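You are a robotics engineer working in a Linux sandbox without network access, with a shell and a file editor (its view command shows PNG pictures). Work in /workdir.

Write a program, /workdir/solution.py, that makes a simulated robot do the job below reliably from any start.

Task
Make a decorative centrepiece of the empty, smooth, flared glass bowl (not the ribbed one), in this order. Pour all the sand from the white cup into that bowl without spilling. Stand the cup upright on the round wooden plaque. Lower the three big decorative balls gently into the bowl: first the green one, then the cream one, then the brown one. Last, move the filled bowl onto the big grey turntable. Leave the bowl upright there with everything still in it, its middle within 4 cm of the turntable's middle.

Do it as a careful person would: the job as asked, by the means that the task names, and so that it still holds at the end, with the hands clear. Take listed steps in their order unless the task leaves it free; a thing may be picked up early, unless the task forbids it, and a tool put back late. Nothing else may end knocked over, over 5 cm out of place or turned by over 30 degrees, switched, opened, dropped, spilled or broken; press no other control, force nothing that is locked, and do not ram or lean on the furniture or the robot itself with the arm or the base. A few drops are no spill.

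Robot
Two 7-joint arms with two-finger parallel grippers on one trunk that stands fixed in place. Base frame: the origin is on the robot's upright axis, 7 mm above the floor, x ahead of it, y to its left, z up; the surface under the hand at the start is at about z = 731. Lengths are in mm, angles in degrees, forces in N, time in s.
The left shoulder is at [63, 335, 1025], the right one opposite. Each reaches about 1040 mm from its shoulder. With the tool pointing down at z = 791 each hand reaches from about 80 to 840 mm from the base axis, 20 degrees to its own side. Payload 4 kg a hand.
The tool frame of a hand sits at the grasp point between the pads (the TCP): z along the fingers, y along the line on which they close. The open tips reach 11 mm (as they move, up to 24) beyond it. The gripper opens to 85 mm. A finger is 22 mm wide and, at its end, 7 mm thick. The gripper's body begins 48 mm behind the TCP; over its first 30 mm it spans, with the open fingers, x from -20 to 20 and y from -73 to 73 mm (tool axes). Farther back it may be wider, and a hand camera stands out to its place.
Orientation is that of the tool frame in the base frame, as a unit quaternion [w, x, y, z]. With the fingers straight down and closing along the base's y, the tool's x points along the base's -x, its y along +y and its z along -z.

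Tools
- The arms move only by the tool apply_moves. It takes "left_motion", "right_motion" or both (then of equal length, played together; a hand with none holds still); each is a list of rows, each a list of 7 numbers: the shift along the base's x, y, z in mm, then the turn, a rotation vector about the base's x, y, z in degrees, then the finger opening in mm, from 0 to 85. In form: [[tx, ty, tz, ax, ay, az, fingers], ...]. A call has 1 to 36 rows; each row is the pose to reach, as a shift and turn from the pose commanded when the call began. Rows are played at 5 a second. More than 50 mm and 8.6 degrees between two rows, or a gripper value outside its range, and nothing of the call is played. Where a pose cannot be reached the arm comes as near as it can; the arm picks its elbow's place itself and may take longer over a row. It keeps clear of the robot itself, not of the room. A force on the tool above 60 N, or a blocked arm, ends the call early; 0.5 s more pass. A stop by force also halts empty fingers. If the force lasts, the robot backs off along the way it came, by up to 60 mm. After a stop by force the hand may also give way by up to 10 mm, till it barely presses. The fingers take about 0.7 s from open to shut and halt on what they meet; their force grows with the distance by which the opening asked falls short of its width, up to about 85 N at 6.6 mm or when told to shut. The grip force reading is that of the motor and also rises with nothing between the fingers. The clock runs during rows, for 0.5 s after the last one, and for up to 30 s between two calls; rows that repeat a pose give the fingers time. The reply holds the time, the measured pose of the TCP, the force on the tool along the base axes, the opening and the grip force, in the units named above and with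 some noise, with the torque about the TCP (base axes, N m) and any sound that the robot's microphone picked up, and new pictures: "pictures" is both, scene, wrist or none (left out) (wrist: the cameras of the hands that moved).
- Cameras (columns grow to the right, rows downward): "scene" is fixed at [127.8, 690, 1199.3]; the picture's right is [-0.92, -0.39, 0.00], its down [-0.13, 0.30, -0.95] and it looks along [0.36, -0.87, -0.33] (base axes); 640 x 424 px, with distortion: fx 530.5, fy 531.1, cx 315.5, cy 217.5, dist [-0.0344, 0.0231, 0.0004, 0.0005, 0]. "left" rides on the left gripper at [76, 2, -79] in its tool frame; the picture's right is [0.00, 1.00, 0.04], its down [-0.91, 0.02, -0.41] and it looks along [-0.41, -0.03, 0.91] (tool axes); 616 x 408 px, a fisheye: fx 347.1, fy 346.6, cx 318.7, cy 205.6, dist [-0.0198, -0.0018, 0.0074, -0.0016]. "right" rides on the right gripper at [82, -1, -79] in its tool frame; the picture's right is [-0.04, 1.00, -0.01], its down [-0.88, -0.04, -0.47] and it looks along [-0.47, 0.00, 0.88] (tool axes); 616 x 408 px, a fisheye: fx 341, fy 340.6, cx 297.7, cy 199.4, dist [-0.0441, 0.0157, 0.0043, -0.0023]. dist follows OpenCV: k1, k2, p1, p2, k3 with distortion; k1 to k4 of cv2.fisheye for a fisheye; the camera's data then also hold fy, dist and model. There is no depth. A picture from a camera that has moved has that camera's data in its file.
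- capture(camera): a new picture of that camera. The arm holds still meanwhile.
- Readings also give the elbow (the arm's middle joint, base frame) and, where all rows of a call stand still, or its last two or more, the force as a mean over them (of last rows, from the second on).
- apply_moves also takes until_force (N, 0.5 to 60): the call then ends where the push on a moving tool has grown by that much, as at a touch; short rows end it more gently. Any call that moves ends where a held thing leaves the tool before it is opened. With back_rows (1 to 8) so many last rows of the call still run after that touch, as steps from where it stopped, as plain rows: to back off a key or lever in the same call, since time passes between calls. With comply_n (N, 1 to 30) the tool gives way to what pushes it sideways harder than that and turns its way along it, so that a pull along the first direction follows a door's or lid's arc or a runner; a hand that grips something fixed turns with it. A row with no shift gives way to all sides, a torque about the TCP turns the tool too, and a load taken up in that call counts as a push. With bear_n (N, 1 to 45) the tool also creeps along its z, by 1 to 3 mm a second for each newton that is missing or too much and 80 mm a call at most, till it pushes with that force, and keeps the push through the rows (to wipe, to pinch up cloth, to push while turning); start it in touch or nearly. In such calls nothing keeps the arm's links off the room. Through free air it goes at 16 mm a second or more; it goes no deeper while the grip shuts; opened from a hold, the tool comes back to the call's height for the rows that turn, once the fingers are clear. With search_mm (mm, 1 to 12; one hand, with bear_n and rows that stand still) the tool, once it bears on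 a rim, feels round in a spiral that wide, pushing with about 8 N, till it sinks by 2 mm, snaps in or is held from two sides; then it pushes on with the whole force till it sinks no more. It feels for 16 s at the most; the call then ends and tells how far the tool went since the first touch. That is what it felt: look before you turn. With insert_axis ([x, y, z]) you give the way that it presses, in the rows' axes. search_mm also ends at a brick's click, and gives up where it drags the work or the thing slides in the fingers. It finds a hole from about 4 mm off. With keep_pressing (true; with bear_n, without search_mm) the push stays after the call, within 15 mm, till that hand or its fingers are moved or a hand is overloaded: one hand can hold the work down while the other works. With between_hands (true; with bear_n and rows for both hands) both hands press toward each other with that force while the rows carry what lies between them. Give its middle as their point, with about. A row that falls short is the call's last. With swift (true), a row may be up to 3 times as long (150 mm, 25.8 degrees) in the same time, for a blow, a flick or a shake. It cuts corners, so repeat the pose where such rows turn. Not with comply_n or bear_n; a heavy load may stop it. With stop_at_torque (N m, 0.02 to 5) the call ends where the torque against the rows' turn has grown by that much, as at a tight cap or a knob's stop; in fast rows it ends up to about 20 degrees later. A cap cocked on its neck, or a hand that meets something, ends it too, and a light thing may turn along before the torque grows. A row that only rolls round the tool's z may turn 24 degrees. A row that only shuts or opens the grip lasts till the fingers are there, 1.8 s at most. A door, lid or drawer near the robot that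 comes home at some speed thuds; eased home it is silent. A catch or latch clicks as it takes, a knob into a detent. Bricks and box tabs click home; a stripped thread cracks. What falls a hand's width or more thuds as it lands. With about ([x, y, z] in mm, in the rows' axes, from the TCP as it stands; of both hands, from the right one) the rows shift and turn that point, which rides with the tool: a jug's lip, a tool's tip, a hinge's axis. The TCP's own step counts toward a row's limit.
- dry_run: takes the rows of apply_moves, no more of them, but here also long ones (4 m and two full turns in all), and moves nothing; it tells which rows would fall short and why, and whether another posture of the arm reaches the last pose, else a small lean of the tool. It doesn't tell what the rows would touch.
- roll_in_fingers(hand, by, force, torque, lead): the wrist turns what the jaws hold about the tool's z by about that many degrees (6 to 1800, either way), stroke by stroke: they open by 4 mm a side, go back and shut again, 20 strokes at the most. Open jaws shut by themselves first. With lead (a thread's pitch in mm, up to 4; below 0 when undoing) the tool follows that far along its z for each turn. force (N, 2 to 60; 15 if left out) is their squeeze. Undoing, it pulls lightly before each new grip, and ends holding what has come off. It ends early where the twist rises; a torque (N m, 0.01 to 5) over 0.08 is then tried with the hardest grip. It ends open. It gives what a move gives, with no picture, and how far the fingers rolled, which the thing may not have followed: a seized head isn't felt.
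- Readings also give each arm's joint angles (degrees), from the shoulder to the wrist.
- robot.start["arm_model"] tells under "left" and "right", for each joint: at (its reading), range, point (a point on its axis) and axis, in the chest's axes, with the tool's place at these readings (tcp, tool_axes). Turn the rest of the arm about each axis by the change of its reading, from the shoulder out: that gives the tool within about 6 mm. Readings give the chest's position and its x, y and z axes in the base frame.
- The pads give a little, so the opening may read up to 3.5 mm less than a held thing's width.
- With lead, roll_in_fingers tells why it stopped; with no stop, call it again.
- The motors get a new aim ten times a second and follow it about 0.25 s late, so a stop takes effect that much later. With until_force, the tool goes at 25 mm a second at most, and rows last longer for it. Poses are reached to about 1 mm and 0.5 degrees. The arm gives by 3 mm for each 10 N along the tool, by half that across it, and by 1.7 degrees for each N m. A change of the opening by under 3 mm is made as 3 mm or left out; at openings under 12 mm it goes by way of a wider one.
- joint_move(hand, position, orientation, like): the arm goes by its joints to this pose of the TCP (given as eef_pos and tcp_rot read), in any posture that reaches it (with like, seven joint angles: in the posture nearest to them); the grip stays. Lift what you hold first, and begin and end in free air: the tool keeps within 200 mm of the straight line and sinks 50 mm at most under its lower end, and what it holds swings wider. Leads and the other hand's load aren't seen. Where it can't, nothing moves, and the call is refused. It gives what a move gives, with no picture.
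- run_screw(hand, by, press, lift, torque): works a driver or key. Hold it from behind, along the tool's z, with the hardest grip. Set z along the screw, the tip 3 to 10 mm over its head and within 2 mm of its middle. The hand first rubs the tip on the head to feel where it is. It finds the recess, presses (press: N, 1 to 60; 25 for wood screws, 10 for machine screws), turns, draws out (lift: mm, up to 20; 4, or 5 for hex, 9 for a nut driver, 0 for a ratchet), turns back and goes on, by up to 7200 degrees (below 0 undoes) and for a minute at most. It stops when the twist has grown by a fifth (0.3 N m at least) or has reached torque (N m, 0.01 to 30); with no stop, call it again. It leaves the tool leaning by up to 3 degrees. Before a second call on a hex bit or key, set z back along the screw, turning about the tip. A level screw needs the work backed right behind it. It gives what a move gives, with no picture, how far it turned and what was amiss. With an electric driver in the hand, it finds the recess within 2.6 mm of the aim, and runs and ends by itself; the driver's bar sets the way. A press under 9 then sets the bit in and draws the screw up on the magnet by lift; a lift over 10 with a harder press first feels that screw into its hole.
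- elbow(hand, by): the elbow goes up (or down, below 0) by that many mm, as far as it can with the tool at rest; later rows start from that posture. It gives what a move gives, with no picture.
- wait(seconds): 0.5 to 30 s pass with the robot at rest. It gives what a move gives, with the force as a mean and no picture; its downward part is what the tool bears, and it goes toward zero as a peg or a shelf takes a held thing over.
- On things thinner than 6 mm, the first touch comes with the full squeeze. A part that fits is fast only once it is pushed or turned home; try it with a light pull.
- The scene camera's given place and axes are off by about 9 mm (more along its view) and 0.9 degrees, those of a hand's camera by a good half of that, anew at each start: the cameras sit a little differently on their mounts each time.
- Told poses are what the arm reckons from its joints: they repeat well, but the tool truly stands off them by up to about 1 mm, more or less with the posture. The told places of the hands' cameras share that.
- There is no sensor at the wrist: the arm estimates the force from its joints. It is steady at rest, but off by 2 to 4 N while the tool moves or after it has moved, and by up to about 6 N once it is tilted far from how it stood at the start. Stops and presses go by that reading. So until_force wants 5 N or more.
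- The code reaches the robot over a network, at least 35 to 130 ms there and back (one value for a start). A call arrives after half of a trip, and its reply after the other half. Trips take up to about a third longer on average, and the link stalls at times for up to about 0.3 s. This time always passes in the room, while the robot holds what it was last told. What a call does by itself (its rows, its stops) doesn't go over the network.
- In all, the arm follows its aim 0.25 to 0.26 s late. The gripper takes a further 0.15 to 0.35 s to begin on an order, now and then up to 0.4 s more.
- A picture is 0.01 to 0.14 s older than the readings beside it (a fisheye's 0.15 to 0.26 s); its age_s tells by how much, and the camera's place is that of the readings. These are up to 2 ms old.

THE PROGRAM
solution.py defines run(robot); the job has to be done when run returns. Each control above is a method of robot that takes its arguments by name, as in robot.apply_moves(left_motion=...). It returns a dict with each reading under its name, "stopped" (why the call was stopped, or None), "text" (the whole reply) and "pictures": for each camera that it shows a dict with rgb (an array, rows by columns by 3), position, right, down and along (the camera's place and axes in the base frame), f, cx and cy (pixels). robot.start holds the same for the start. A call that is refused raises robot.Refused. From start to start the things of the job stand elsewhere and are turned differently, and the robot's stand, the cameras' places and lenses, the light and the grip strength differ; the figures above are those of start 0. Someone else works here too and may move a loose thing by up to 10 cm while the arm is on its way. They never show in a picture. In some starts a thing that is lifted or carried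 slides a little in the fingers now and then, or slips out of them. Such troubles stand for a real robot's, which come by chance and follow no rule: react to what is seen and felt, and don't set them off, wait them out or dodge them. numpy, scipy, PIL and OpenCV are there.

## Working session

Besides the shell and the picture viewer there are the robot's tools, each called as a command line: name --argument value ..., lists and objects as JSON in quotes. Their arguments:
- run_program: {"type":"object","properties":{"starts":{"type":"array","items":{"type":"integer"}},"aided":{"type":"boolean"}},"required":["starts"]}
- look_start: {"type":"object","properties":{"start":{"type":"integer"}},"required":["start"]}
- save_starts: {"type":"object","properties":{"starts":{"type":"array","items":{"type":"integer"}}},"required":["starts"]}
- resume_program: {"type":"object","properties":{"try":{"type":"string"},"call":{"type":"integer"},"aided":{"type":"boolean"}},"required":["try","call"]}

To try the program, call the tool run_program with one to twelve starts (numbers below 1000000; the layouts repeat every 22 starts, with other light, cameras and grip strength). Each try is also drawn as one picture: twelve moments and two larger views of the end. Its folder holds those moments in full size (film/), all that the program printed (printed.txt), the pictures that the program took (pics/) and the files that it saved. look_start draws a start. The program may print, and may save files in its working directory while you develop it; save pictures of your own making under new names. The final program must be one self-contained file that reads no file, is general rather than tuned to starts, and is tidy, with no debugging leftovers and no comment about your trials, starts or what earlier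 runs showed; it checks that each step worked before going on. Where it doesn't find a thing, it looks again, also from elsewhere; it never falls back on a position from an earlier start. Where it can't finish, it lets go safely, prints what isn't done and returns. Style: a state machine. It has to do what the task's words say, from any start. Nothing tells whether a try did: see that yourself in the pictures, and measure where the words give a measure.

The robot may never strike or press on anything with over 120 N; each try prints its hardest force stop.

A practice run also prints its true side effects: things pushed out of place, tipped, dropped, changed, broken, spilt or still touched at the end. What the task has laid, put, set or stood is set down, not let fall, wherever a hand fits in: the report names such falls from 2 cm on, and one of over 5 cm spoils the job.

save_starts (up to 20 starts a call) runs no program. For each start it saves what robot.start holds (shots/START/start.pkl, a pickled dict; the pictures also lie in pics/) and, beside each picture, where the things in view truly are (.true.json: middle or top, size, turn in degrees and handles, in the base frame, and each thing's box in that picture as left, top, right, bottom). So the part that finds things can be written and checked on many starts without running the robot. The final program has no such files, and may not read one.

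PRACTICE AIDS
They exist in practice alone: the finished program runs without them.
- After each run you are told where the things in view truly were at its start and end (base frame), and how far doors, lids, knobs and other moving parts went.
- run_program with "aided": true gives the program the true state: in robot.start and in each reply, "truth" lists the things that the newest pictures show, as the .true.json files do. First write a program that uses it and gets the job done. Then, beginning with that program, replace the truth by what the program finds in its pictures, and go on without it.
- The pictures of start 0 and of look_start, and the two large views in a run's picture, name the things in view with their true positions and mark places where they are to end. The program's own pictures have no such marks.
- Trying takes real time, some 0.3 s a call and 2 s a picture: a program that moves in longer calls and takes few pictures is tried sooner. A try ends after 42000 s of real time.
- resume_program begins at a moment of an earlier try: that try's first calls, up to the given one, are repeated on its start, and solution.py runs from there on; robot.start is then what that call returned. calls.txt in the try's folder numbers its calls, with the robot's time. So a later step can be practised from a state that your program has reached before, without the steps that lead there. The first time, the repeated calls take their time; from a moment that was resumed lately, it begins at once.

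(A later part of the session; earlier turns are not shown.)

```bash
cd /workdir; cat dev/m_job.py
```

```text
# ---------------------------------------------------------------- the workplace

WORK_AREA = (200, 950, -650, 700)
SURVEY = {  # place of the TCP, lean, roll
    "right": (((520, -20), 30, 60), ((600, -300), 30, -60), ((430, -330), 45, 0)),
    "left": (((400, 450), 25, 0), ((600, 330), 25, -70), ((660, 50), 30, 20), ((560, -170), 35, 80),
             ((400, -60), 30, -30), ((420, 170), 40, 0))}
LOOK_SPOTS = [(x, y) for x in (430, 650) for y in (0, -300, 300)]
PARK = {"left": (330, 560), "right": (280, -640)}
SEEN = 0.25  # the least score of a thing that counts as seen
SURE = 0.4  # a score that needs no second look
CERTAIN = 0.65  # a score that holds even where the thing may be any way up

Rehearsal = namedtuple("Rehearsal", "postures margin clearance")
Hold = namedtuple("Hold", "thing centre axis taken_at")  # centre and axis in the tool frame


def hold_of(thing, pose):
    """How a thing sits in fingers that take it at this pose."""
    return Hold(thing, pose[1].T @ (thing.centre - pose[0]), pose[1].T @ thing.axis, pose)


def slide_between(first, second):
    """By about how many mm two holds differ."""
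    return norm(first.centre - second.centre) + 30 * norm(first.axis - second.axis)


class Workplace:
    """What is known of the things on the table, and how to look at them and move among them."""

    def __init__(self, robot):
        self.link = Link(robot)
        self.arms = {hand: Arm(self.link, hand) for hand in HANDS}
        self.arm, self.helper = self.arms["left"], self.arms["right"]
        self.mounts = {hand: np.zeros(6) for hand in HANDS}
        self.high = min(arm.pose[0][2] for arm in self.arms.values())
        self.table = None
        self.cup = Cup("white cup", 35.7, 83, sand, colour_depth=1.5)
        self.bowl = Bowl("flared bowl", 86.7, 91, dark_line=True)
        self.plaque = Thing("wooden plaque", 58.3, 6.5, wood)
        self.turntable = Thing("turntable", 115.2, 23, grey)
        self.balls = [Thing(f"{colour.__name__} ball", 32.6, 33, colour, ball=True) for colour in (green, cream, brown)]
        self.clutter = []
        self.in_bowl = []
        self.hold = None

    def things(self, but=()):
        """The things that stand on the table at known places."""
        things = [self.cup, self.bowl, self.plaque, self.turntable, *self.balls, *self.clutter]
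        return [t for t in things if t.centre is not None and t not in but and not (self.hold and t is self.hold.thing)]

    def top(self, support):
        """How far the plaque's or the turntable's top rises over the table."""
        return (12 if support is self.plaque else 26) * support.scale

    # ---- moving

    def other(self, arm):
        return self.helper if arm is self.arm else self.arm

    def load_spheres(self, hold):
        """A held thing as spheres in the tool frame."""
        thing, centre, axis = hold[:3]
        if thing.ball:
            return np.r_[centre, thing.radius][None]
        foot = 0.42 if thing is self.bowl else 0.8
        rings = [circle(centre - axis * (5 + u * (thing.height - 10)), thing.radius * (1 - u + u * foot) - 4, axis, 24)
                 for u in (0, 0.5, 1)]
        return np.c_[np.vstack(rings), np.full(72, 5.0)]

    def tool_spheres(self, arm):
        spheres = hand_spheres(arm.opening)
        return np.vstack([spheres, self.load_spheres(self.hold)]) if self.hold and arm is self.arm else spheres

    def body(self, arm):
        return arm.kin.spheres(arm.joints, self.tool_spheres(arm))

    def clearance(self, spheres, but=(), body=None):
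        """The least gap from spheres to the table, the things and another arm's spheres."""
        points, radii = spheres[:, :3], spheres[:, 3]
        gaps = [thing.gap(spheres) for thing in self.things(but)]
        if self.table is not None:
            gaps.append((points[:, 2] - radii).min() - self.table + 10)
        if body is not None:
            gaps.append((cdist(points, body[:, :3]) - radii[:, None] - body[:, 3]).min() - 20)
        return min(gaps, default=np.inf)

    def rehearse(self, arm, q, poses, tool, but=(), laden=False):
        """Follow straight lines through the poses on the arm's model; None if they are out of reach.

        A load may start close to other things, as long as it gets no closer.
        """
        postures = [q]
        for pose in resample([arm.kin.forward(q)[:2], *poses], 40, 9):
            q, miss = arm.kin.track(q, pose)
            if miss > 2:
                return None
            postures.append(q)
        first, *rest = [arm.kin.spheres(q, tool) for q in postures]
        swept = np.vstack(rest)
        left_behind = [t for t in self.things() if (laden or self.hold) and t.gap(swept) > t.gap(first) - 5]
        return Rehearsal(postures, min(map(arm.kin.margin, postures)), self.clearance(swept, [*but, *left_behind]))

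    def free_way(self, arm, q):
        """The postures, high ones if need be, by way of which an arm gets to q through free air; None if it can't."""
        tool, body = self.tool_spheres(arm), self.body(self.other(arm))

        def gap(*postures):
            swept = [arm.kin.spheres(u, tool) for a, b in zip(postures, postures[1:]) for u in np.linspace(a, b, 25)]
            return self.clearance(np.vstack(swept), body=body)

        def raised(posture, rise):
            p, rot = arm.kin.forward(posture)[:2]
            pull = min(0.3 * rise, max(norm(p[:2] - arm.kin.shoulder[:2]) - 550, 0))
            p = at_height(p - pull * heading(arm.kin.outward(p)), max(p[2], min(p[2] + rise, self.high)))
            return arm.kin.track(posture, (p, rot), rounds=20)[0]

        now = arm.joints
        routes = [[], [raised(now, 80)], [raised(now, 200)], [raised(q, 150)]]
        routes += [[raised(now, rise), raised(q, rise)] for rise in (120, 350)]
        enough = min(30.0, gap(now, now) - 3, gap(q, q) - 3)
        for route in routes:
            if gap(now, *route, q) >= enough:
                return route
        route = max(routes, key=lambda r: gap(now, *r, q))
        return route if gap(now, *route, q) >= 8 else None

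    def travel(self, arm, pose, q=None):
        """Take a hand to a pose through free air, in the posture q or the best one."""
        q = arm.kin.posture(pose) if q is None else q
        route = None if q is None else self.free_way(arm, q)
        if route is None:
            raise Trouble(f"there is no clear way for the {arm.hand} arm")
        if not arm.is_at(pose, 6, 2) or np.abs(arm.joints - q).max() > 20:
            for posture in route:
                arm.jump(arm.kin.forward(posture)[:2], posture)
            arm.jump(pose, q)

    def park(self, arm):
        self.travel(arm, arm.planar([*PARK[arm.hand], self.high + 20], 5))

    def lower(self, pose, beyond, force=6.0, tolerance=5.0):
        """Go down slowly until the held thing touches, at most that far beyond the pose."""

        def height():
            return self.arm.pose[0][2] - pose[0][2]

        for _ in range(3):
            try:
                self.arm.move(shifted(pose, up=-beyond), step=2.5, angle=1, touch=force)
            except Trouble:
                if height() > tolerance:
                    raise
            if height() < tolerance:
                return
        if height() > tolerance + 10:
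            raise Trouble("something is in the way below")

    # ---- looking

    def look(self, arm, hide_load=True):
        self.link.call("wait", seconds=0.5)
        picture = self.link.call("capture", camera=arm.hand)["pictures"][arm.hand]
        view = View(picture, arm.hand, self.mounts[arm.hand], arm.pose, arm.opening)
        other = self.other(arm)
        for *centre, radius in other.kin.spheres(other.joints, hand_spheres(other.opening)):
            view.hide(sphere_outline(np.array(centre), radius, view.eye, 12), border=1)
        if hide_load:
            self.hide_load(view)
        return view

    def hide_load(self, view):
        if self.hold and self.hold.thing is not self.bowl:
            load = carried(self.load_spheres(self.hold), self.arm.pose)
            view.hide(sphere_outline(load[:, :3], load[0, 3], view.eye, 24).reshape(-1, 3))

    def aim(self, arm, target, options, keep_off=None):
        """Point a camera at a target from the first option (azimuth, distance, rise) that is clear and in reach."""
        body = self.body(self.other(arm))
        body = body if keep_off is None else np.vstack([body, keep_off])
        for room, (az, distance, rise), roll in itertools.product((30, 10), options, (0, 70, -70)):
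            pose = arm.aimed(target + distance * heading(az) + rise * UP, target, roll)
            q = arm.kin.posture(pose)
            if (q is not None and arm.kin.margin(q) > 8
                    and self.clearance(arm.kin.spheres(q, self.tool_spheres(arm)), body=body) > room
                    and self.free_way(arm, q) is not None):
                self.travel(arm, pose, q)
                return
        raise Trouble("there is no place to look from")

    def close_looks(self, target, sides=(-40, 40), rise=270):
        """Views of a spot from the working hand, from its near side."""
        back, views = self.arm.kin.outward(target) + 180, []
        for side in sides:
            self.aim(self.arm, target, [(back + side * k, distance, rise + more) for more in (0, 60, 130)
                                        for k in (1, 0.4) for distance in (90, 150, 30, 220)])
            views.append(self.look(self.arm))
        return views

    def post_helper(self, target, postures):
        """Have the helper's camera look at a target, clear of these postures of the working arm."""
        tool = self.tool_spheres(self.arm)
        swept = np.vstack([self.arm.kin.spheres(q, tool) for q in postures[::-2]])
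        side = np.sign(self.helper.kin.shoulder[1])
        options = [(side * az, distance, rise) for distance, rise in ((230, 290), (300, 330), (380, 380), (460, 430))
                   for az in (110, 95, 130, 80, 60)]
        self.aim(self.helper, target, options, swept)

    def watch(self, thing, postures):
        """Post the helper to look at a thing; True if that, or another in view, has been moved."""
        self.post_helper(thing.centre, postures)
        view = self.look(self.helper)
        return (self.follow(thing, view) > 8) | self.notice([view], [thing])

    def survey_views(self):
        views = []
        for hand, stations in SURVEY.items():
            arm = self.arms[hand]
            self.park(self.other(arm))
            for place, lean, roll in stations:
                pose = arm.planar([*place, self.high], lean, roll)
                if arm.kin.posture(pose) is not None:
                    self.travel(arm, pose)
                    views.append(self.look(arm))
        self.park(self.helper)
        return views

    def neighbours(self, thing):
        """The things whose places this one cannot share."""
        groups = (self.cup, self.plaque), (self.bowl, self.turntable, *self.in_bowl)
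        return self.things(but=next((g for g in groups if thing in g), (thing,)))

    def shift(self, thing, centre):
        """Note a thing's new place, and return by how far it has moved."""
        step = centre - thing.centre
        for moved in [thing] + (self.in_bowl if thing is self.bowl else []):
            moved.centre = moved.centre + step
        return norm(step)

    def sight(self, thing, views, reach=130, free=0.05):
        """The thing in these views, near where it was last seen, or None."""
        finds = thing.find(views, around(thing.centre, reach), [thing.centre[2]], (free, 0.05), self.neighbours(thing))
        centre, radius = thing.fit(views, thing.centre, thing.radius, (free, 0.05), reaches=(4, 2.5, 2))
        stay = Find(thing.evidence(views, centre[None], radius, 0.8)[0], centre, radius)
        if stay.score >= max(0.6 * SEEN, (0.95 if norm(finds[0].centre - centre) < 25 else 0.7) * finds[0].score):
            return stay
        return finds[0] if finds[0].score >= SEEN + 0.0005 * norm(finds[0].centre - centre) else None

    def follow(self, thing, *views, free=0.05):
        """Find a thing again in these views, and return by how far it has moved."""
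        found = self.sight(thing, views, free=free)
        if found is None:
            raise Trouble(f"the {thing.name} is not to be seen where it was")
        return self.shift(thing, found.centre)

    def notice(self, views, but=()):
        """Follow other loose things that are in plain view; True if one of them has been moved."""
        moved = False
        for thing in self.things([*but, *self.clutter, *self.in_bowl]):
            plain = [v for v in views if norm(v.eye - thing.centre) < 480
                     and sample(v.clear, thing.outline(v, thing.centre, thing.radius, 24)).mean() > 0.8]
            found = self.sight(thing, plain) if plain else None
            if found and found.score > SURE and norm(found.centre - thing.centre) > 15:
                moved = self.shift(thing, found.centre) > 0
        return moved

    def search(self, thing, views, heights, free):
        """Find a thing anywhere on the table; doubtful places get a closer look."""
        finds = thing.find(views, WORK_AREA, heights, free, self.neighbours(thing))
        rival = max((f.score for f in finds if norm(f.centre - finds[0].centre) > 30), default=0)
        if finds[0].score > max(SURE, 1.4 * rival):
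            return finds[0]
        spots = [f.centre for f in finds] + [at_height(spot, np.mean(heights)) for spot in LOOK_SPOTS]
        tried = []
        for spot in spots:
            if any(norm(spot - t) < 100 for t in tried) or self.arm.kin.stretch(spot) > 980:
                continue
            tried.append(spot)
            near = self.close_looks(spot, rise=200 if thing.ball and self.clutter else 290)
            for found in thing.find(near, around(spot, 180), heights, free, self.neighbours(thing)):
                if found.score + thing.evidence(views, found.centre[None], found.radius, 1.5)[0] > SURE:
                    return found
        raise Trouble(f"the {thing.name} is nowhere to be seen")

    def measure(self):
        """Calibrate the cameras, and find the table and all things with their sizes."""
        views = self.survey_views()
        depths = calibrate(views, self.mounts)[:, 2]
        levels = np.arange(self.high - 600, self.high - 200)
        rough = levels[np.exp(-((depths[:, None] - levels) / 8) ** 2).sum(0).argmax()]
        gauges = self.balls[0], self.balls[2]
        for ball in gauges:
            ball.centre, ball.radius = self.search(ball, views, rough + np.arange(-10, 51, 12), (30, 5))[1:]
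        scale = np.mean([ball.scale for ball in gauges])
        self.table = np.mean([ball.centre[2] - ball.scale * ball.nominal_height for ball in gauges])
        self.clutter = find_cans(views, (550, 1050, -500, 650), self.table, scale)
        ribbed = Thing("ribbed bowl", 104.5, 85, dark_line=True)
< truncated lines 300-733 >
... [shifted(grip, back=140), shifted(grip, back=60), grip]
            options.append((min(room, 20) - 0.04 * abs(roll) - 0.12 * lean, stages))

        def rehearse(stages):
            q = self.arm.kin.posture(stages[0])
            way = stages[1:] + [shifted(stages[-1], up=140)]
            return None if q is None else self.rehearse(self.arm, q, way, hand_spheres(OPEN), [ball])

        stages, trial = best_plan(options, rehearse, f"grip the {ball.name}", tries=30)
        return stages, trial.postures[0]

    def grip_ball(self):
        ball = self.next_ball
        self.choose_arm(self.plan_ball_grip)
        self.arm.set_fingers(OPEN)
        self.approach(ball, self.plan_ball_grip)
        self.pick_up(ball)
        return State.LOWER_BALL

    def ball_places(self):
        """(merit, place) for the held ball: low in the bowl, and leaving the near rim free for the fingers."""
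        bowl = self.bowl
        near = self.bowl_carrier().kin.outward(bowl.centre) + 180
        if not self.in_bowl:
            return [(0.0, bowl.centre + 5 * heading(near) - 42 * bowl.scale * UP)]
        sides = np.arange(0, 360, 15)
        places = [bowl.resting_place(self.hold.thing.radius + 0.5, self.in_bowl, near + side) for side in sides]
        lowest = min(place[2] for place in places)
        merits = [lowest - place[2] - 14 * ramp(abs(wrap(side)), 120, 40) for side, place in zip(sides, places)]
        return sorted(zip(merits, places), key=lambda option: -option[0])[:8]

    def plan_ball_release(self):
        """The way over the bowl, the pose at which the fingers open, and their rehearsal."""
        ball, bowl, options = self.hold.thing, self.bowl, []
        hand = hand_spheres(2 * ball.radius + 8)
        top = max([bowl.centre[2]] + [b.centre[2] + b.radius for b in self.in_bowl]) + ball.radius + 25
        for (merit, place), lean, roll in itertools.product(self.ball_places(), (10, 20, 30, 40), range(-90, 91, 15)):
            rot = self.arm.planar(place, lean, roll)[1]
            for rise in range(1, 15, 2):
                pose = place + rise * UP - rot @ self.hold.centre, rot
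                gap = min(thing.gap(carried(hand, pose)) for thing in (bowl, *self.in_bowl))
                if gap > 0.5:
                    over = shifted(pose, up=top - place[2])
                    room = min(self.clearance(carried(hand, p), [bowl, *self.in_bowl]) for p in (pose, over))
                    value = merit - rise + 0.5 * min(gap, 8) + 0.5 * min(room, 25) - 0.02 * abs(roll) - 0.08 * lean
                    options.append((value, (over, pose)))
                    break

        def route(over):
            p, rot = self.arm.pose
            return [(at_height(p, max(p[2], over[0][2])), rot), over]

        def rehearse(plan):
            if not self.arm.kin.spans(plan[0]):
                return None
            way = route(plan[0]) + [plan[1], *retreat(plan[1])]
            return self.rehearse(self.arm, self.arm.joints, way, hand, [bowl, *self.in_bowl])

        (over, pose), trial = best_plan(options, rehearse, f"lower the {ball.name} into the bowl", tries=80)
        return route(over), pose, trial

    def lower_ball(self):
        ball = self.hold.thing
        for _ in range(ROUNDS):
            route, pose, trial = self.plan_ball_release()
            planned_for, held_at = self.bowl.centre.copy(), self.hold.centre

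            def correction():
                self.follow(self.bowl, *self.check_hold())
                return self.bowl.centre - planned_for - pose[1] @ (self.hold.centre - held_at)

            if self.watch(self.bowl, trial.postures):
                continue
            self.arm.move(*route, step=32, angle=6)
            change = correction()
            if norm(change) > 6:
                continue
            self.arm.move((at_height(pose[0] + change, max(pose[0][2] + 24, self.bowl.centre[2])), pose[1]), step=15)
            change = correction()
            if norm(change) > 8:
                continue
            self.lower((pose[0] + change, pose[1]), beyond=0, tolerance=6 if self.in_bowl else 12)
            self.let_go(2 * ball.radius + 8)
            self.check_bowl([self.look(self.arm), self.look(self.helper)], ball)
            return self.next_step()
        raise Trouble("the bowl does not stay in its place")

    # ---- the bowl

    def bowl_carrier(self):
        """The arm that needs to stretch least for the bowl's way, or else for its first part."""
        def stretch(arm):
            start, end = (arm.kin.stretch(thing.centre) for thing in (self.bowl, self.turntable))
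            return max(start, min(end, CARRY_REACH))

        return min(self.arms.values(), key=stretch)

    def bowl_goal(self):
        """Where the bowl's foot is to go: the turntable, or a free place halfway where the other arm takes over."""
        if self.arm.kin.stretch(self.turntable.centre) < CARRY_REACH:
            return at_height(self.turntable.centre, self.table + self.top(self.turntable))
        places = [np.array([x, y, self.table]) for x in range(500, 701, 25) for y in range(-100, 151, 25)]
        others = self.things([self.bowl, *self.balls])
        return max(places, key=lambda p: min(130, *(t.distance(p + 5 * UP) for t in others)) - 0.02 * norm(p - self.bowl.centre))

    def rim_pose(self, centre, az, roll):
        """The pose that has the near wall of a bowl with that centre between the pads."""
        return shifted((centre - self.bowl.radius * heading(az), tool_axes(az, RIM_LEAN, roll)), back=-RIM_GRIP_DEPTH)

    def bowl_routes(self, hold, start):
        """(merit, (azimuth at the end, way)) for carrying the bowl low and level to over the turntable."""
        first = start[0] + start[1] @ hold.centre
        z = self.table + self.top(self.turntable) + self.bowl.height + BOWL_HOVER
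        first, last = at_height(first, z), at_height(self.bowl_goal(), z)
        az, load, options = azimuth(start[1][:, 2]), self.load_spheres(hold), []
        for offset, swerve in itertools.product((0, -20, 20, -40, 40), (0, 40, 80, 120, 160)):
            end = az + wrap(self.arm.kin.outward(last) + offset - az)
            way = [self.upright_pose(hold, first + u * (last - first) - [swerve * k, 0, 0], az + u * (end - az))
                   for u, k in ((0, 0), (0.05, 0.6), (0.25, 1), (0.5, 1), (0.75, 1), (0.95, 0.6), (1, 0))]
            room = self.clearance(np.vstack([carried(load, p) for p in way[1:-1]]), [self.bowl, self.turntable, *self.balls])
            options.append((min(room, 35) - 0.1 * abs(offset) - 0.04 * swerve, (end, way)))
        return options

    def rehearse_carry(self, hold, q, way):
        tool = np.vstack([hand_spheres(RIM_OPENING), self.load_spheres(hold)])
        return self.rehearse(self.arm, q, way, tool, [self.bowl, self.turntable, *self.balls], laden=True)

    def plan_bowl_grip(self):
        bowl, hand, options = self.bowl, hand_spheres(RIM_OPENING), []
        for offset, roll in itertools.product(range(-80, 81, 10), (90, -90)):
            grip = self.rim_pose(bowl.centre, self.arm.kin.outward(bowl.centre) + offset, roll)
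            stages = [shifted(grip, back=90, up=30), shifted(grip, back=50), grip]
            spheres = np.vstack([carried(hand, shifted(grip, back=back)) for back in (0, 15, 30, 50)])
            gap = min(ball.gap(spheres) for ball in self.in_bowl)
            room = self.clearance(spheres, [bowl, *self.balls])
            if gap > -4:
                options.append((1.5 * min(gap, 10) + 0.5 * min(room, 25) - 0.1 * abs(offset) + roll / 90, stages))

        def rehearse(stages):
            q, hold = self.arm.kin.posture(stages[0]), hold_of(bowl, stages[-1])
            reach = None if q is None else self.rehearse(self.arm, q, stages[1:], hand, [bowl, *self.balls])
            if reach is None:
                return None
            for _, (_, way) in sorted(self.bowl_routes(hold, stages[-1]), key=lambda o: -o[0])[:4]:
                carry = self.rehearse_carry(hold, reach.postures[-1], way)
                if carry is not None and carry.margin > 2:
                    return reach._replace(margin=min(reach.margin, carry.margin))
            return None

        stages, trial = best_plan(options, rehearse, "grip the bowl")
        return stages, trial.postures[0]

    def plan_carry(self, hold):
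        return best_plan(self.bowl_routes(hold, self.arm.pose),
                         lambda plan: self.rehearse_carry(hold, self.arm.joints, plan[1]), "carry the bowl")

    def grip_bowl(self):
        self.choose_arm(self.plan_bowl_grip, [self.bowl_carrier().hand])
        views = self.close_looks(self.turntable.centre, sides=(0,), rise=320)
        self.follow(self.turntable, *views)
        self.notice(views, [self.turntable])
        self.arm.set_fingers(RIM_OPENING)
        self.approach(self.bowl, self.plan_bowl_grip)
        firm = hold_of(self.bowl, self.arm.pose)
        self.post_helper(self.bowl.centre, self.plan_carry(firm)[1].postures)
        self.pick_up(self.bowl, rise=25, step=4)
        self.check_hold()
        if slide_between(firm, self.hold) > 11:
            raise Trouble("the bowl has slid toward the finger tips")
        return State.SET_BOWL

    def set_bowl(self):
        for _ in range(ROUNDS):
            (az, way), _ = self.plan_carry(self.hold)
            self.arm.move(way[0], step=8, angle=2)
            self.arm.move(*way[1:], step=16, angle=3)
            if self.bowl_goal()[2] == self.table:
                self.check_hold()
                self.land(self.upright_pose(self.hold, self.bowl_goal() + self.bowl.height * UP, az))
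                self.let_go(RIM_OPENING, top=0)
                return State.GRIP_BOWL
            leaving = self.rehearse_carry(self.hold, self.arm.joints, retreat(way[-1]))
            moved = self.watch(self.turntable, leaving.postures if leaving else [self.arm.joints])
            if not moved and self.set_down(self.turntable, az, BOWL_HOVER):
                self.let_go(RIM_OPENING, top=self.top(self.turntable))
                self.bowl_stands = True
                self.park(self.helper)
                return State.INSPECT
            self.park(self.helper)
        raise Trouble("the turntable does not stay in its place")

    # ---- checking and putting right

    def inspect(self):
        """Look at the whole result once more."""
        self.bowl_stands = False
        self.arm.set_fingers(OPEN)
        views = self.close_looks(self.bowl.centre, rise=240)
        self.follow(self.turntable, *views)
        self.check_bowl(views)
        off = self.turntable.across(self.bowl.centre)
        if off > 25:
            raise Trouble(f"the bowl stands {off:.0f} mm off the turntable's middle")
        self.bowl_stands = True
        self.check_cup(self.close_looks(self.cup.centre, rise=230))
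        self.park(self.arm)
        print(f"The centrepiece is done; the bowl stands {off:.0f} mm from the turntable's middle.")
        return State.DONE

    def put_back(self):
        """Stand the held thing where it was taken from."""
        arm, hold, thing = self.arm, self.hold, self.hold.thing
        p, now = arm.pose
        rot = Rotation.align_vectors([thing.axis], [hold.taken_at[1] @ hold.axis])[0].as_matrix() @ hold.taken_at[1]
        home = thing.centre - rot @ hold.centre, rot
        level = self.upright_pose(hold, p, azimuth(now[:, 2]))[1] if thing is self.cup else now
        lift = 25 if norm((p - home[0])[:2]) < 30 else 60 if thing is self.bowl else 130
        z = max(p[2], home[0][2] + lift)
        way = (at_height(p, z), level), (at_height(home[0], z), rot)
        trial = self.rehearse(arm, arm.joints, way, self.tool_spheres(arm))
        if thing is self.bowl or (trial and trial.clearance > 0 and norm(rotvec(level @ now.T)) < 60):
            arm.move(*way, step=18, angle=4)
        else:
            self.travel(arm, way[1])
        self.land(home)
        self.let_go(min(arm.opening + 25, OPEN))

    def free_hand(self):
        """Put back what is still held, open the fingers and draw the hand clear. True if a thing was dropped."""
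        arm, hold = self.arm, self.hold
        self.link.call("wait", seconds=1.5)
        if hold and arm.squeezes():
            self.put_back()
            return False
        if hold:
            p, rot = arm.pose
            self.shift(hold.thing, at_height(p + rot @ hold.centre, hold.thing.centre[2]))
            self.hold = None
        if self.table is not None and arm.pose[0][2] < self.table + 170:
            arm.set_fingers(max(arm.opening + 12, RIM_OPENING))
            arm.move(shifted(arm.pose, back=60), shifted(arm.pose, back=80, up=60), step=15)
        return hold is not None

    def recover(self):
        """Free the hand and find the things of the next step again."""
        dropped = self.free_hand()
        self.arm.set_fingers(OPEN)
        self.park(self.helper)
        if not self.surveyed:
            return State.SURVEY
        return self.recover_cup(dropped) if self.next_step() is State.GRIP_CUP else self.recover_bowl()

    def recover_cup(self, dropped):
        if not self.tipped:
            for thing in (self.cup, self.bowl):
                self.find_again(thing, [self.table + thing.height])
            return State.GRIP_CUP
        self.find_empty_cup()
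        self.find_again(self.plaque, [self.plaque.centre[2]])
        if self.poured and self.cup.upright and not dropped:
            with contextlib.suppress(Trouble):
                self.check_cup(self.close_looks(self.cup.centre, rise=230))
        return self.next_step()

    def recover_bowl(self):
        level = self.table + self.bowl.height
        self.find_again(self.bowl, [level, level + self.top(self.turntable)])
        views = self.close_looks(self.bowl.centre, sides=(-60, 0, 60), rise=230)
        waiting = [ball for ball in self.balls if ball not in self.in_bowl]
        with contextlib.suppress(Trouble):
            self.check_bowl(views, *(ball for ball in waiting[:1] if self.bowl.across(ball.centre) < 130))
        target = self.next_ball if self.next_step() is State.GRIP_BALL else self.turntable
        self.find_again(target, [self.table + target.height])
        return self.next_step()

    def give_up(self):
        for action in (self.free_hand, lambda: self.park(self.helper), lambda: self.park(self.arm)):
            try:
                action()
            except Trouble as trouble:
                print(f"While letting go: {trouble}")
        steps = [("pour the sand into the bowl", self.poured), ("stand the cup on the plaque", self.cup_stands),
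                 *((f"lower the {ball.name} into the bowl", ball in self.in_bowl) for ball in self.balls),
                 ("move the bowl onto the turntable", self.bowl_stands)]
        print("Not done:", "; ".join(name for name, done in steps if not done) or "the last check")
        return State.DONE


def run(robot):
    Job(robot).run()
```

```bash
cd /workdir; sed -n 298,735p dev/m_job.py
```

```text
        self.clutter = find_cans(views, (550, 1050, -500, 650), self.table, scale)
        ribbed = Thing("ribbed bowl", 104.5, 85, dark_line=True)
        self.clutter.append(ribbed)
        for thing in (self.turntable, self.bowl, ribbed, self.plaque, self.cup, self.balls[1]):
            thing.rescale(scale)
            free = (3, 3) if thing.dark_line else (0.3, 0.3) if thing.ball else (0.4, 2)
            thing.centre, thing.radius = self.search(thing, views, [self.table + thing.height], free)[1:]
        for thing in self.things(self.clutter):
            thing.height = thing.centre[2] - self.table

    def find_again(self, thing, heights):
        """Look for a lost thing: first around its last place, then all over the table."""
        views = self.close_looks(at_height(thing.centre, heights[0]), rise=300)
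        best = thing.find(views, around(thing.centre, 220), heights, (1, 0.05), self.neighbours(thing))[0]
        if best.score < (SEEN + SURE) / 2:
            best = self.search(thing, self.survey_views(), heights, (1, 0.05))
        self.shift(thing, best.centre)

    def find_empty_cup(self):
        """Look for the cup, whichever way up it is: first around its last place, then all over the table."""
        cup, solids = self.cup, [self.bowl, *self.balls, *self.clutter]
        for spot in [cup.centre, *LOOK_SPOTS]:
            spot = at_height(spot, self.table + 45)
            for reach, rise in ((200, 300), (40, 240)):
                views = self.close_looks(spot, sides=(-70, 0, 70), rise=rise)
                self.notice(views, [cup])
                score, spot, axis = cup.find_fallen(views, around(spot, reach), self.table, self.bowl, solids)
                if score > CERTAIN:
                    cup.centre, cup.axis = spot + axis * cup.height / 2, UP if axis[2] > 0.995 else axis
                    return
                if score < SURE:
                    break
        raise Trouble("the cup is nowhere to be seen")

    def sight_in_bowl(self, ball, views, others):
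        """Whether the ball is seen in the bowl beside those others; if so, its place is noted."""
        bowl = self.bowl
        heights = bowl.centre[2] + np.arange(-52, 30, 5) * bowl.scale
        for found in ball.find(views, around(bowl.centre, 0.65 * bowl.radius), heights, (10, 0.05)):
            room = min(thing.distance(found.centre) for thing in (bowl, *others))
            if found.score > 0.7 * SEEN and bowl.across(found.centre) < 0.75 * bowl.radius and room > ball.radius - 8:
                ball.centre = found.centre
                return True
        return False

    def check_bowl(self, views, *new):
        """See where the bowl stands and how its balls lie. Upper ones may hide lower ones, but a new one must show."""
        self.follow(self.bowl, *views, free=0.3)
        seen = []
        for ball in [*new, *self.in_bowl[::-1]]:
            if self.sight_in_bowl(ball, views, seen):
                seen.append(ball)
                for view in views:
                    view.hide(sphere_outline(ball.centre, ball.radius, view.eye, 24), border=2)
                continue
            outside = ball.find(views, around(self.bowl.centre, 240), [self.table + ball.height], taken=[self.bowl])[0]
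            if ball in new or outside.score > SURE:
                self.in_bowl = [other for other in self.in_bowl if other is not ball]
                raise Trouble(f"the {ball.name} is not to be seen in the bowl")
        self.in_bowl += new

    def grip_for(self, thing):
        """The width between the pads and the force that is enough; the thin cup bears only a light grip."""
        if thing is self.cup:
            return 1.94 * thing.radius, 11.0
        return 2 * thing.radius if thing.ball else 3.0, 25.0

    def check_grip(self, thing):
        """Feel that the thing is firmly in the fingers."""
        width, force = self.grip_for(thing)
        self.arm.tighten(force, least=max(width - (7 if self.hold and thing is self.cup else 10), 0))
        if not self.arm.squeezes() or self.arm.opening > width + 6:
            raise Trouble(f"the {thing.name} is not in the fingers")

    def check_hold(self):
        """See with both hands' cameras how the thing sits in the fingers. Returns their views past it."""
        thing = self.hold.thing
        self.check_grip(thing)
        own, watched = (self.look(arm, hide_load=False) for arm in (self.arm, self.helper))
        views = own.unmasked() if thing is self.cup else own, watched
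        score, centre, axis = thing.fit_held(views, self.arm.pose, self.hold.centre, self.hold.axis)
        seen = self.hold._replace(centre=centre, axis=axis)
        if score > SEEN and slide_between(self.hold, seen) > 3:
            self.hold = seen
        for view in (own, watched):
            self.hide_load(view)
        return own, watched


# ---------------------------------------------------------------- the job

CUP_LEAN = 60.0  # of the fingers from straight down, round the cup
CUP_GRIP_DEPTH = 25.0  # of the pads under the cup's rim
RIM_LEAN = 39.5  # of the bowl's wall under its rim
RIM_GRIP_DEPTH = 11.0  # of the TCP down the bowl's wall
RIM_OPENING = 30.0
CUP_HOVER = 18.0  # of the cup over the plaque, for the last look
BOWL_HOVER = 34.0  # of the carried bowl over the turntable
CARRY_REACH = 880.0  # from the shoulder; farther out an arm sags under the filled bowl
POUR_ROLLS = np.arange(0, 151, 15)
STAND_OFFSETS = range(-120, 121, 15)  # of the fingers from the arm's own plane, at the plaque
ROUNDS = 5  # of looking and correcting within one step
ATTEMPTS = 4  # at one step


class State(Enum):
    SURVEY = auto()
    GRIP_CUP = auto()
    POUR = auto()
    STAND_CUP = auto()
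    GRIP_BALL = auto()
    LOWER_BALL = auto()
    GRIP_BOWL = auto()
    SET_BOWL = auto()
    INSPECT = auto()
    RECOVER = auto()
    GIVE_UP = auto()
    DONE = auto()


def retreat(pose):
    """The way of open fingers off what they have let go."""
    return shifted(pose, back=65), shifted(pose, back=85, up=45)


def best_plan(options, rehearse, what, tries=12):
    """The best of (merit, plan) options, once the rehearsal's room is added to the merit."""
    best = None
    for merit, plan in sorted(options, key=lambda o: -o[0]):
        if best is not None and (merit <= best[0] or tries <= 0):
            break
        trial = rehearse(plan)
        tries -= 1
        if trial is not None and trial.clearance > 1 and trial.margin > 2:
            value = merit + min(trial.clearance - 20, 0) + min(trial.margin - 12, 0)
            if best is None or value > best[0]:
                best = value, plan, trial
    if best is None:
        raise Trouble(f"there is no clear way to {what}")
    return best[1:]


class Job(Workplace):
    """The state machine: each state is a method that does one step, checks it and names the next."""

    def __init__(self, robot):
        super().__init__(robot)
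        self.surveyed = self.tipped = self.poured = self.cup_stands = self.bowl_stands = False
        self.failures = Counter()

    def run(self):
        state = State.SURVEY
        while state is not State.DONE:
            try:
                state = getattr(self, state.name.lower())()
            except Trouble as trouble:
                print(f"{state.name}: {trouble}")
                step = self.next_step(), len(self.in_bowl)
                self.failures[step] += 1
                state = State.RECOVER if self.failures[step] <= ATTEMPTS else State.GIVE_UP

    def next_step(self):
        if not self.surveyed:
            return State.SURVEY
        if not (self.poured and self.cup_stands):
            return State.GRIP_CUP
        if len(self.in_bowl) < len(self.balls):
            return State.GRIP_BALL
        return State.INSPECT if self.bowl_stands else State.GRIP_BOWL

    @property
    def next_ball(self):
        return next(ball for ball in self.balls if ball not in self.in_bowl)

    # ---- shared moves

    def choose_arm(self, plan, hands=HANDS):
        """Work with the first of these hands for which there is a plan."""
        for hand in hands[:-1]:
            self.arm, self.helper = self.arms[hand], self.other(self.arms[hand])
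            with contextlib.suppress(Trouble):
                plan()
                break
        else:
            self.arm, self.helper = self.arms[hands[-1]], self.other(self.arms[hands[-1]])
        self.park(self.helper)

    def approach(self, thing, plan):
        """Bring the open fingers round a thing, looking at every stage and following if it has been moved.

        plan() gives the stages, the last being the grip, and the posture at the first one.
        """
        for _ in range(ROUNDS):
            stages, q = plan()
            planned_for = thing.centre.copy()
            self.travel(self.arm, stages[0], q)
            for i in range(len(stages)):
                view = self.look(self.arm)
                moved = self.follow(thing, view, free=0.1)
                drift = thing.centre - planned_for
                if norm(drift) > 12 or (i == len(stages) - 1 and moved > 7) or (i == 0 and self.notice([view], [thing])):
                    if i:
                        self.arm.move(*stages[i - 1::-1], step=25)
                    break
                p, rot = stages[min(i + 1, len(stages) - 1)]
                if i < len(stages) - 2:
                    self.arm.move((p + drift, rot), step=30)
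                elif norm(p + drift - self.arm.pose[0]) > 1.5 and self.arm.move((p + drift, rot), step=5, touch=10):
                    raise Trouble(f"the fingers met something on their way to the {thing.name}")
            else:
                return
        raise Trouble(f"the {thing.name} does not stay in its place")

    def pick_up(self, thing, rise=25, step=8):
        """Shut the fingers on a thing, and lift it."""
        width = self.grip_for(thing)[0]
        self.arm.set_fingers(max(width + 6, 12.5))
        self.arm.set_fingers(width - 3.5)
        self.check_grip(thing)
        self.hold = hold_of(thing, self.arm.pose)
        self.arm.move(shifted(self.arm.pose, up=rise), step=step)
        self.check_grip(thing)

    def upright_pose(self, hold, centre, az):
        """The pose that has a held thing upright with its centre there, the fingers pointing along az."""
        rot = Rotation.align_vectors([UP, heading(az)], [hold.axis, UP], weights=[np.inf, 1])[0].as_matrix()
        return centre - rot @ hold.centre, rot

    def let_go(self, opening, top=None):
        """Open the fingers and draw them off the thing, whose support rises by top over the table."""
        (p, rot), thing = self.arm.pose, self.hold.thing
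        centre = p + rot @ self.hold.centre
        if top is not None:
            centre, thing.axis = at_height(centre, self.table + top + thing.height), UP
        self.shift(thing, centre)
        self.arm.set_fingers(min(opening, self.arm.opening + 9))
        self.hold = None
        if opening > self.arm.fingers:
            self.arm.set_fingers(opening)
        self.arm.move(*retreat((p, rot)), step=14)

    def land(self, pose):
        """Ease the held thing onto what bears it at about that pose."""
        self.arm.move(shifted(pose, up=11), step=6, angle=1.5)
        beyond, force = (8, 10) if self.hold.thing is self.bowl else (5, 6)
        self.lower(pose, beyond, force, tolerance=7)

    def set_down(self, support, az, hover):
        """Stand the held thing on the middle of a support; False if that has been moved meanwhile."""

        def target():
            centre = at_height(support.centre, self.table + self.top(support) + self.hold.thing.height)
            return self.upright_pose(self.hold, centre, az)

        for _ in range(ROUNDS):
            self.arm.move(shifted(target(), up=hover), step=18, angle=3)
            before = target()[0]
            if self.follow(support, *self.check_hold()) > 20:
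                return False
            if norm(target()[0] - before) < 6:
                break
        self.land(target())
        return True

    # ---- survey

    def survey(self):
        self.measure()
        self.surveyed = True
        return self.next_step()

    # ---- the cup

    def pour_poses(self, hold, side):
        """Poses that roll the cup over to that side while its lip comes over the middle of the bowl."""
        rim, poses = self.bowl.centre, []
        az = self.arm.kin.outward(rim)
        level = self.upright_pose(hold, rim, az)[1]
        lean = np.degrees(np.arccos(-level[2, 2]))
        for roll in POUR_ROLLS:
            rot = turn(heading(az - 90), (min(145 - lean, 92) - lean) * min(roll / 120, 1)) @ level @ turn(UP, side * roll)
            axis = rot @ hold.axis
            lip = rot @ hold.centre + self.cup.radius * unit(axis * axis[2] - UP)
            poses.append((at_height(rim - min(roll / 100, 1) * lip, rim[2] + np.interp(roll, [105, 150], [92, 108])), rot))
        return poses

    def cup_route(self, start, end):
        """From one upright pose of the cup to another, swinging round the shoulder above the other things."""
        z = max(start[0][2], end[0][2])
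        shoulder = self.arm.kin.shoulder
        reach = min(norm(start[0][:2] - shoulder[:2]), norm(end[0][:2] - shoulder[:2]))
        middle = (start[0] + end[0]) / 2
        middle = at_height(shoulder, z) + heading(self.arm.kin.outward(middle)) * np.clip(reach - 90, 540, 680)
        rot = turn(rotvec(end[1] @ start[1].T), 0.6) @ start[1]
        way = [(middle, rot)] if norm(end[0][:2] - start[0][:2]) > 150 else []
        return [(at_height(start[0], z), start[1]), *way, (at_height(end[0], z), end[1])]

    def plan_cup_grip(self):
        cup, kin, options = self.cup, self.arm.kin, []
        tilt = Rotation.align_vectors([cup.axis], [UP])[0].as_matrix()
        leans = (CUP_LEAN, 75, 88, 40, 20) if self.tipped else (CUP_LEAN,)
        for offset, lean in itertools.product(range(-180, 180, 10), leans):
            rot = tilt @ tool_axes(kin.outward(cup.centre) + offset, lean)
            grip = shifted((cup.centre - CUP_GRIP_DEPTH * cup.axis, rot), back=5 + 0.9 * (cup.radius - cup.nominal_radius))
            stages = [shifted(grip, back=90, up=70), shifted(grip, back=72), grip]
            room = self.clearance(np.vstack([carried(hand_spheres(OPEN), s) for s in stages]), [cup])
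            awkward = 0.06 * abs(offset + 15) if cup.upright else 15 * rot[2, 2]
            if room > 0:
                options.append((min(room, 8) + 0.3 * min(room, 35) - awkward - 0.1 * abs(lean - CUP_LEAN), stages))

        def rehearse(stages):
            grip, hold = stages[-1], hold_of(cup, stages[-1])
            q = kin.posture(stages[0], bends=(60, -60) if self.tipped else (-60,))
            if q is None or (self.over_plaque(hold) is None if self.tipped else q[5] > 5):
                return None
            onward = [shifted(grip, up=120)] if self.tipped else self.cup_route(grip, self.pour_poses(hold, 1)[0])
            return self.rehearse(self.arm, q, stages[1:] + onward, hand_spheres(OPEN), [cup])

        stages, trial = best_plan(options, rehearse, "grip the cup", tries=60)
        return stages, trial.postures[0]

    def grip_cup(self):
        self.choose_arm(self.plan_cup_grip, HANDS if self.tipped else HANDS[:1])
        self.arm.set_fingers(OPEN)
        self.approach(self.cup, self.plan_cup_grip)
        self.pick_up(self.cup)
        if self.tipped:
            self.arm.move(shifted(self.arm.pose, up=95), step=20)
            self.poured = self.cup_is_empty(self.check_hold()[0])
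        if not self.poured:
            return State.POUR
        goal = self.over_plaque(self.hold)
        if goal is not None:
            self.travel(self.arm, *goal)
        return State.STAND_CUP

    def over_plaque(self, hold):
        """A pose, and its posture, from which a cup held like that can go down upright onto the plaque; or None."""
        arm, tool = self.arm, np.vstack([hand_spheres(OPEN), self.load_spheres(hold)])
        centre = at_height(self.plaque.centre, self.table + self.cup.height + 100)
        for offset in sorted(STAND_OFFSETS, key=abs):
            pose = self.upright_pose(hold, centre, arm.kin.outward(centre) + offset)
            q = arm.kin.posture(pose)
            trial = q is not None and self.rehearse(arm, q, [shifted(pose, up=-85)], tool, [self.plaque, self.cup])
            if trial and trial.clearance > 6 and trial.margin > 5:
                return pose, q
        return None

    def plan_pour(self):
        def rehearse(poses):
            way = self.cup_route(self.arm.pose, poses[0]) + poses
            return self.rehearse(self.arm, self.arm.joints, way, self.tool_spheres(self.arm))

        return best_plan([(-4 * side, self.pour_poses(self.hold, side)) for side in (-1, 1)], rehearse, "pour")

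    def cup_is_empty(self, view):
        """Whether the floor of the held cup shows no sand."""
        (p, rot), cup = self.arm.pose, self.cup
        axis = rot @ self.hold.axis
        return sand_share(view, p + rot @ self.hold.centre - 0.9 * cup.height * axis, 0.65 * cup.radius, axis) < 0.15

    def pour(self):
        for _ in range(ROUNDS):
            poses, trial = self.plan_pour()
            if self.watch(self.bowl, trial.postures):
                continue
            self.arm.move(*self.cup_route(self.arm.pose, poses[0]), poses[0], step=28, angle=5)
            before = self.hold.centre
            if self.follow(self.bowl, *self.check_hold()) > 8 or norm(self.hold.centre - before) > 5:
                continue
            self.arm.move(*poses[1:5], step=15, angle=5)
            if self.follow(self.bowl, self.look(self.helper)) > 10:
                self.arm.move(*poses[3::-1], step=15, angle=5)
                continue
            self.tipped, self.cup.colour, self.cup.colour_depth = True, sand_or_grey, 0.0
            self.arm.move(*poses[5:9], step=10, angle=2.2)
            self.link.call("wait", seconds=1.5)
            self.arm.move(*poses[9:], step=10, angle=2)
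            self.link.call("wait", seconds=2.5)
            self.arm.move(*poses[-2::-1], step=20, angle=6)
            own, watched = self.check_hold()
            self.poured = self.cup_is_empty(own)
            if self.poured:
                if sand_share(watched, self.bowl.centre - 0.8 * self.bowl.height * UP, 0.3 * self.bowl.radius) < 0.1:
                    print("The cup is empty, but little sand is to be seen in the bowl.")
                return State.STAND_CUP
        raise Trouble("the sand is not all in the bowl")

    def plan_cup_stand(self):
        centre = at_height(self.plaque.centre, self.table + self.top(self.plaque) + self.cup.height)
        outward = self.arm.kin.outward(centre)

        def rehearse(az):
            end = self.upright_pose(self.hold, centre, az)
            way = self.cup_route(self.arm.pose, shifted(end, up=95)) + [shifted(end, up=5)]
            return self.rehearse(self.arm, self.arm.joints, way, self.tool_spheres(self.arm), [self.plaque])

        options = [(-0.15 * abs(offset), outward + offset) for offset in STAND_OFFSETS]
        az, trial = best_plan(options, rehearse, "stand the cup on the plaque", tries=20)
        return az, self.cup_route(self.arm.pose, shifted(self.upright_pose(self.hold, centre, az), up=95)), trial

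    def stand_cup(self):
        for _ in range(ROUNDS):
            az, route, trial = self.plan_cup_stand()
            if self.watch(self.plaque, trial.postures):
                continue
            self.arm.move(*route, step=32, angle=5)
            views = self.check_hold()
            if self.follow(self.plaque, *views) > 15 or self.notice(views, [self.plaque]):
                continue
            if self.set_down(self.plaque, az, CUP_HOVER):
                self.let_go(OPEN, top=self.top(self.plaque))
                self.check_cup([self.look(self.arm), self.look(self.helper)])
                self.park(self.helper)
                return self.next_step()
        raise Trouble("the plaque does not stay in its place")

    def check_cup(self, views):
        self.cup_stands = False
        self.follow(self.cup, *views, free=3)
        for view in views:
            view.hide(self.cup.ends(self.cup.centre - self.cup.height / 2 * UP, UP, 16), border=2)
        self.follow(self.plaque, *views)
        rise = self.cup.centre[2] - self.table - self.cup.height - self.top(self.plaque)
        if self.plaque.across(self.cup.centre) > 0.4 * self.plaque.radius or abs(rise) > 7:
            raise Trouble("the cup does not stand on the plaque")
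        self.cup_stands = True

    # ---- the balls

    def plan_ball_grip(self):
        ball, options = self.next_ball, []
        for lean, roll in itertools.product((0, 15, 30, 45), range(-90, 91, 15)):
            grip = shifted(self.arm.planar(ball.centre, lean, roll), back=2)
            room = self.clearance(carried(hand_spheres(OPEN), grip), [ball])
            stages = [shifted(grip, back=140), shifted(grip, back=60), grip]
            options.append((min(room, 20) - 0.04 * abs(roll) - 0.12 * lean, stages))
```

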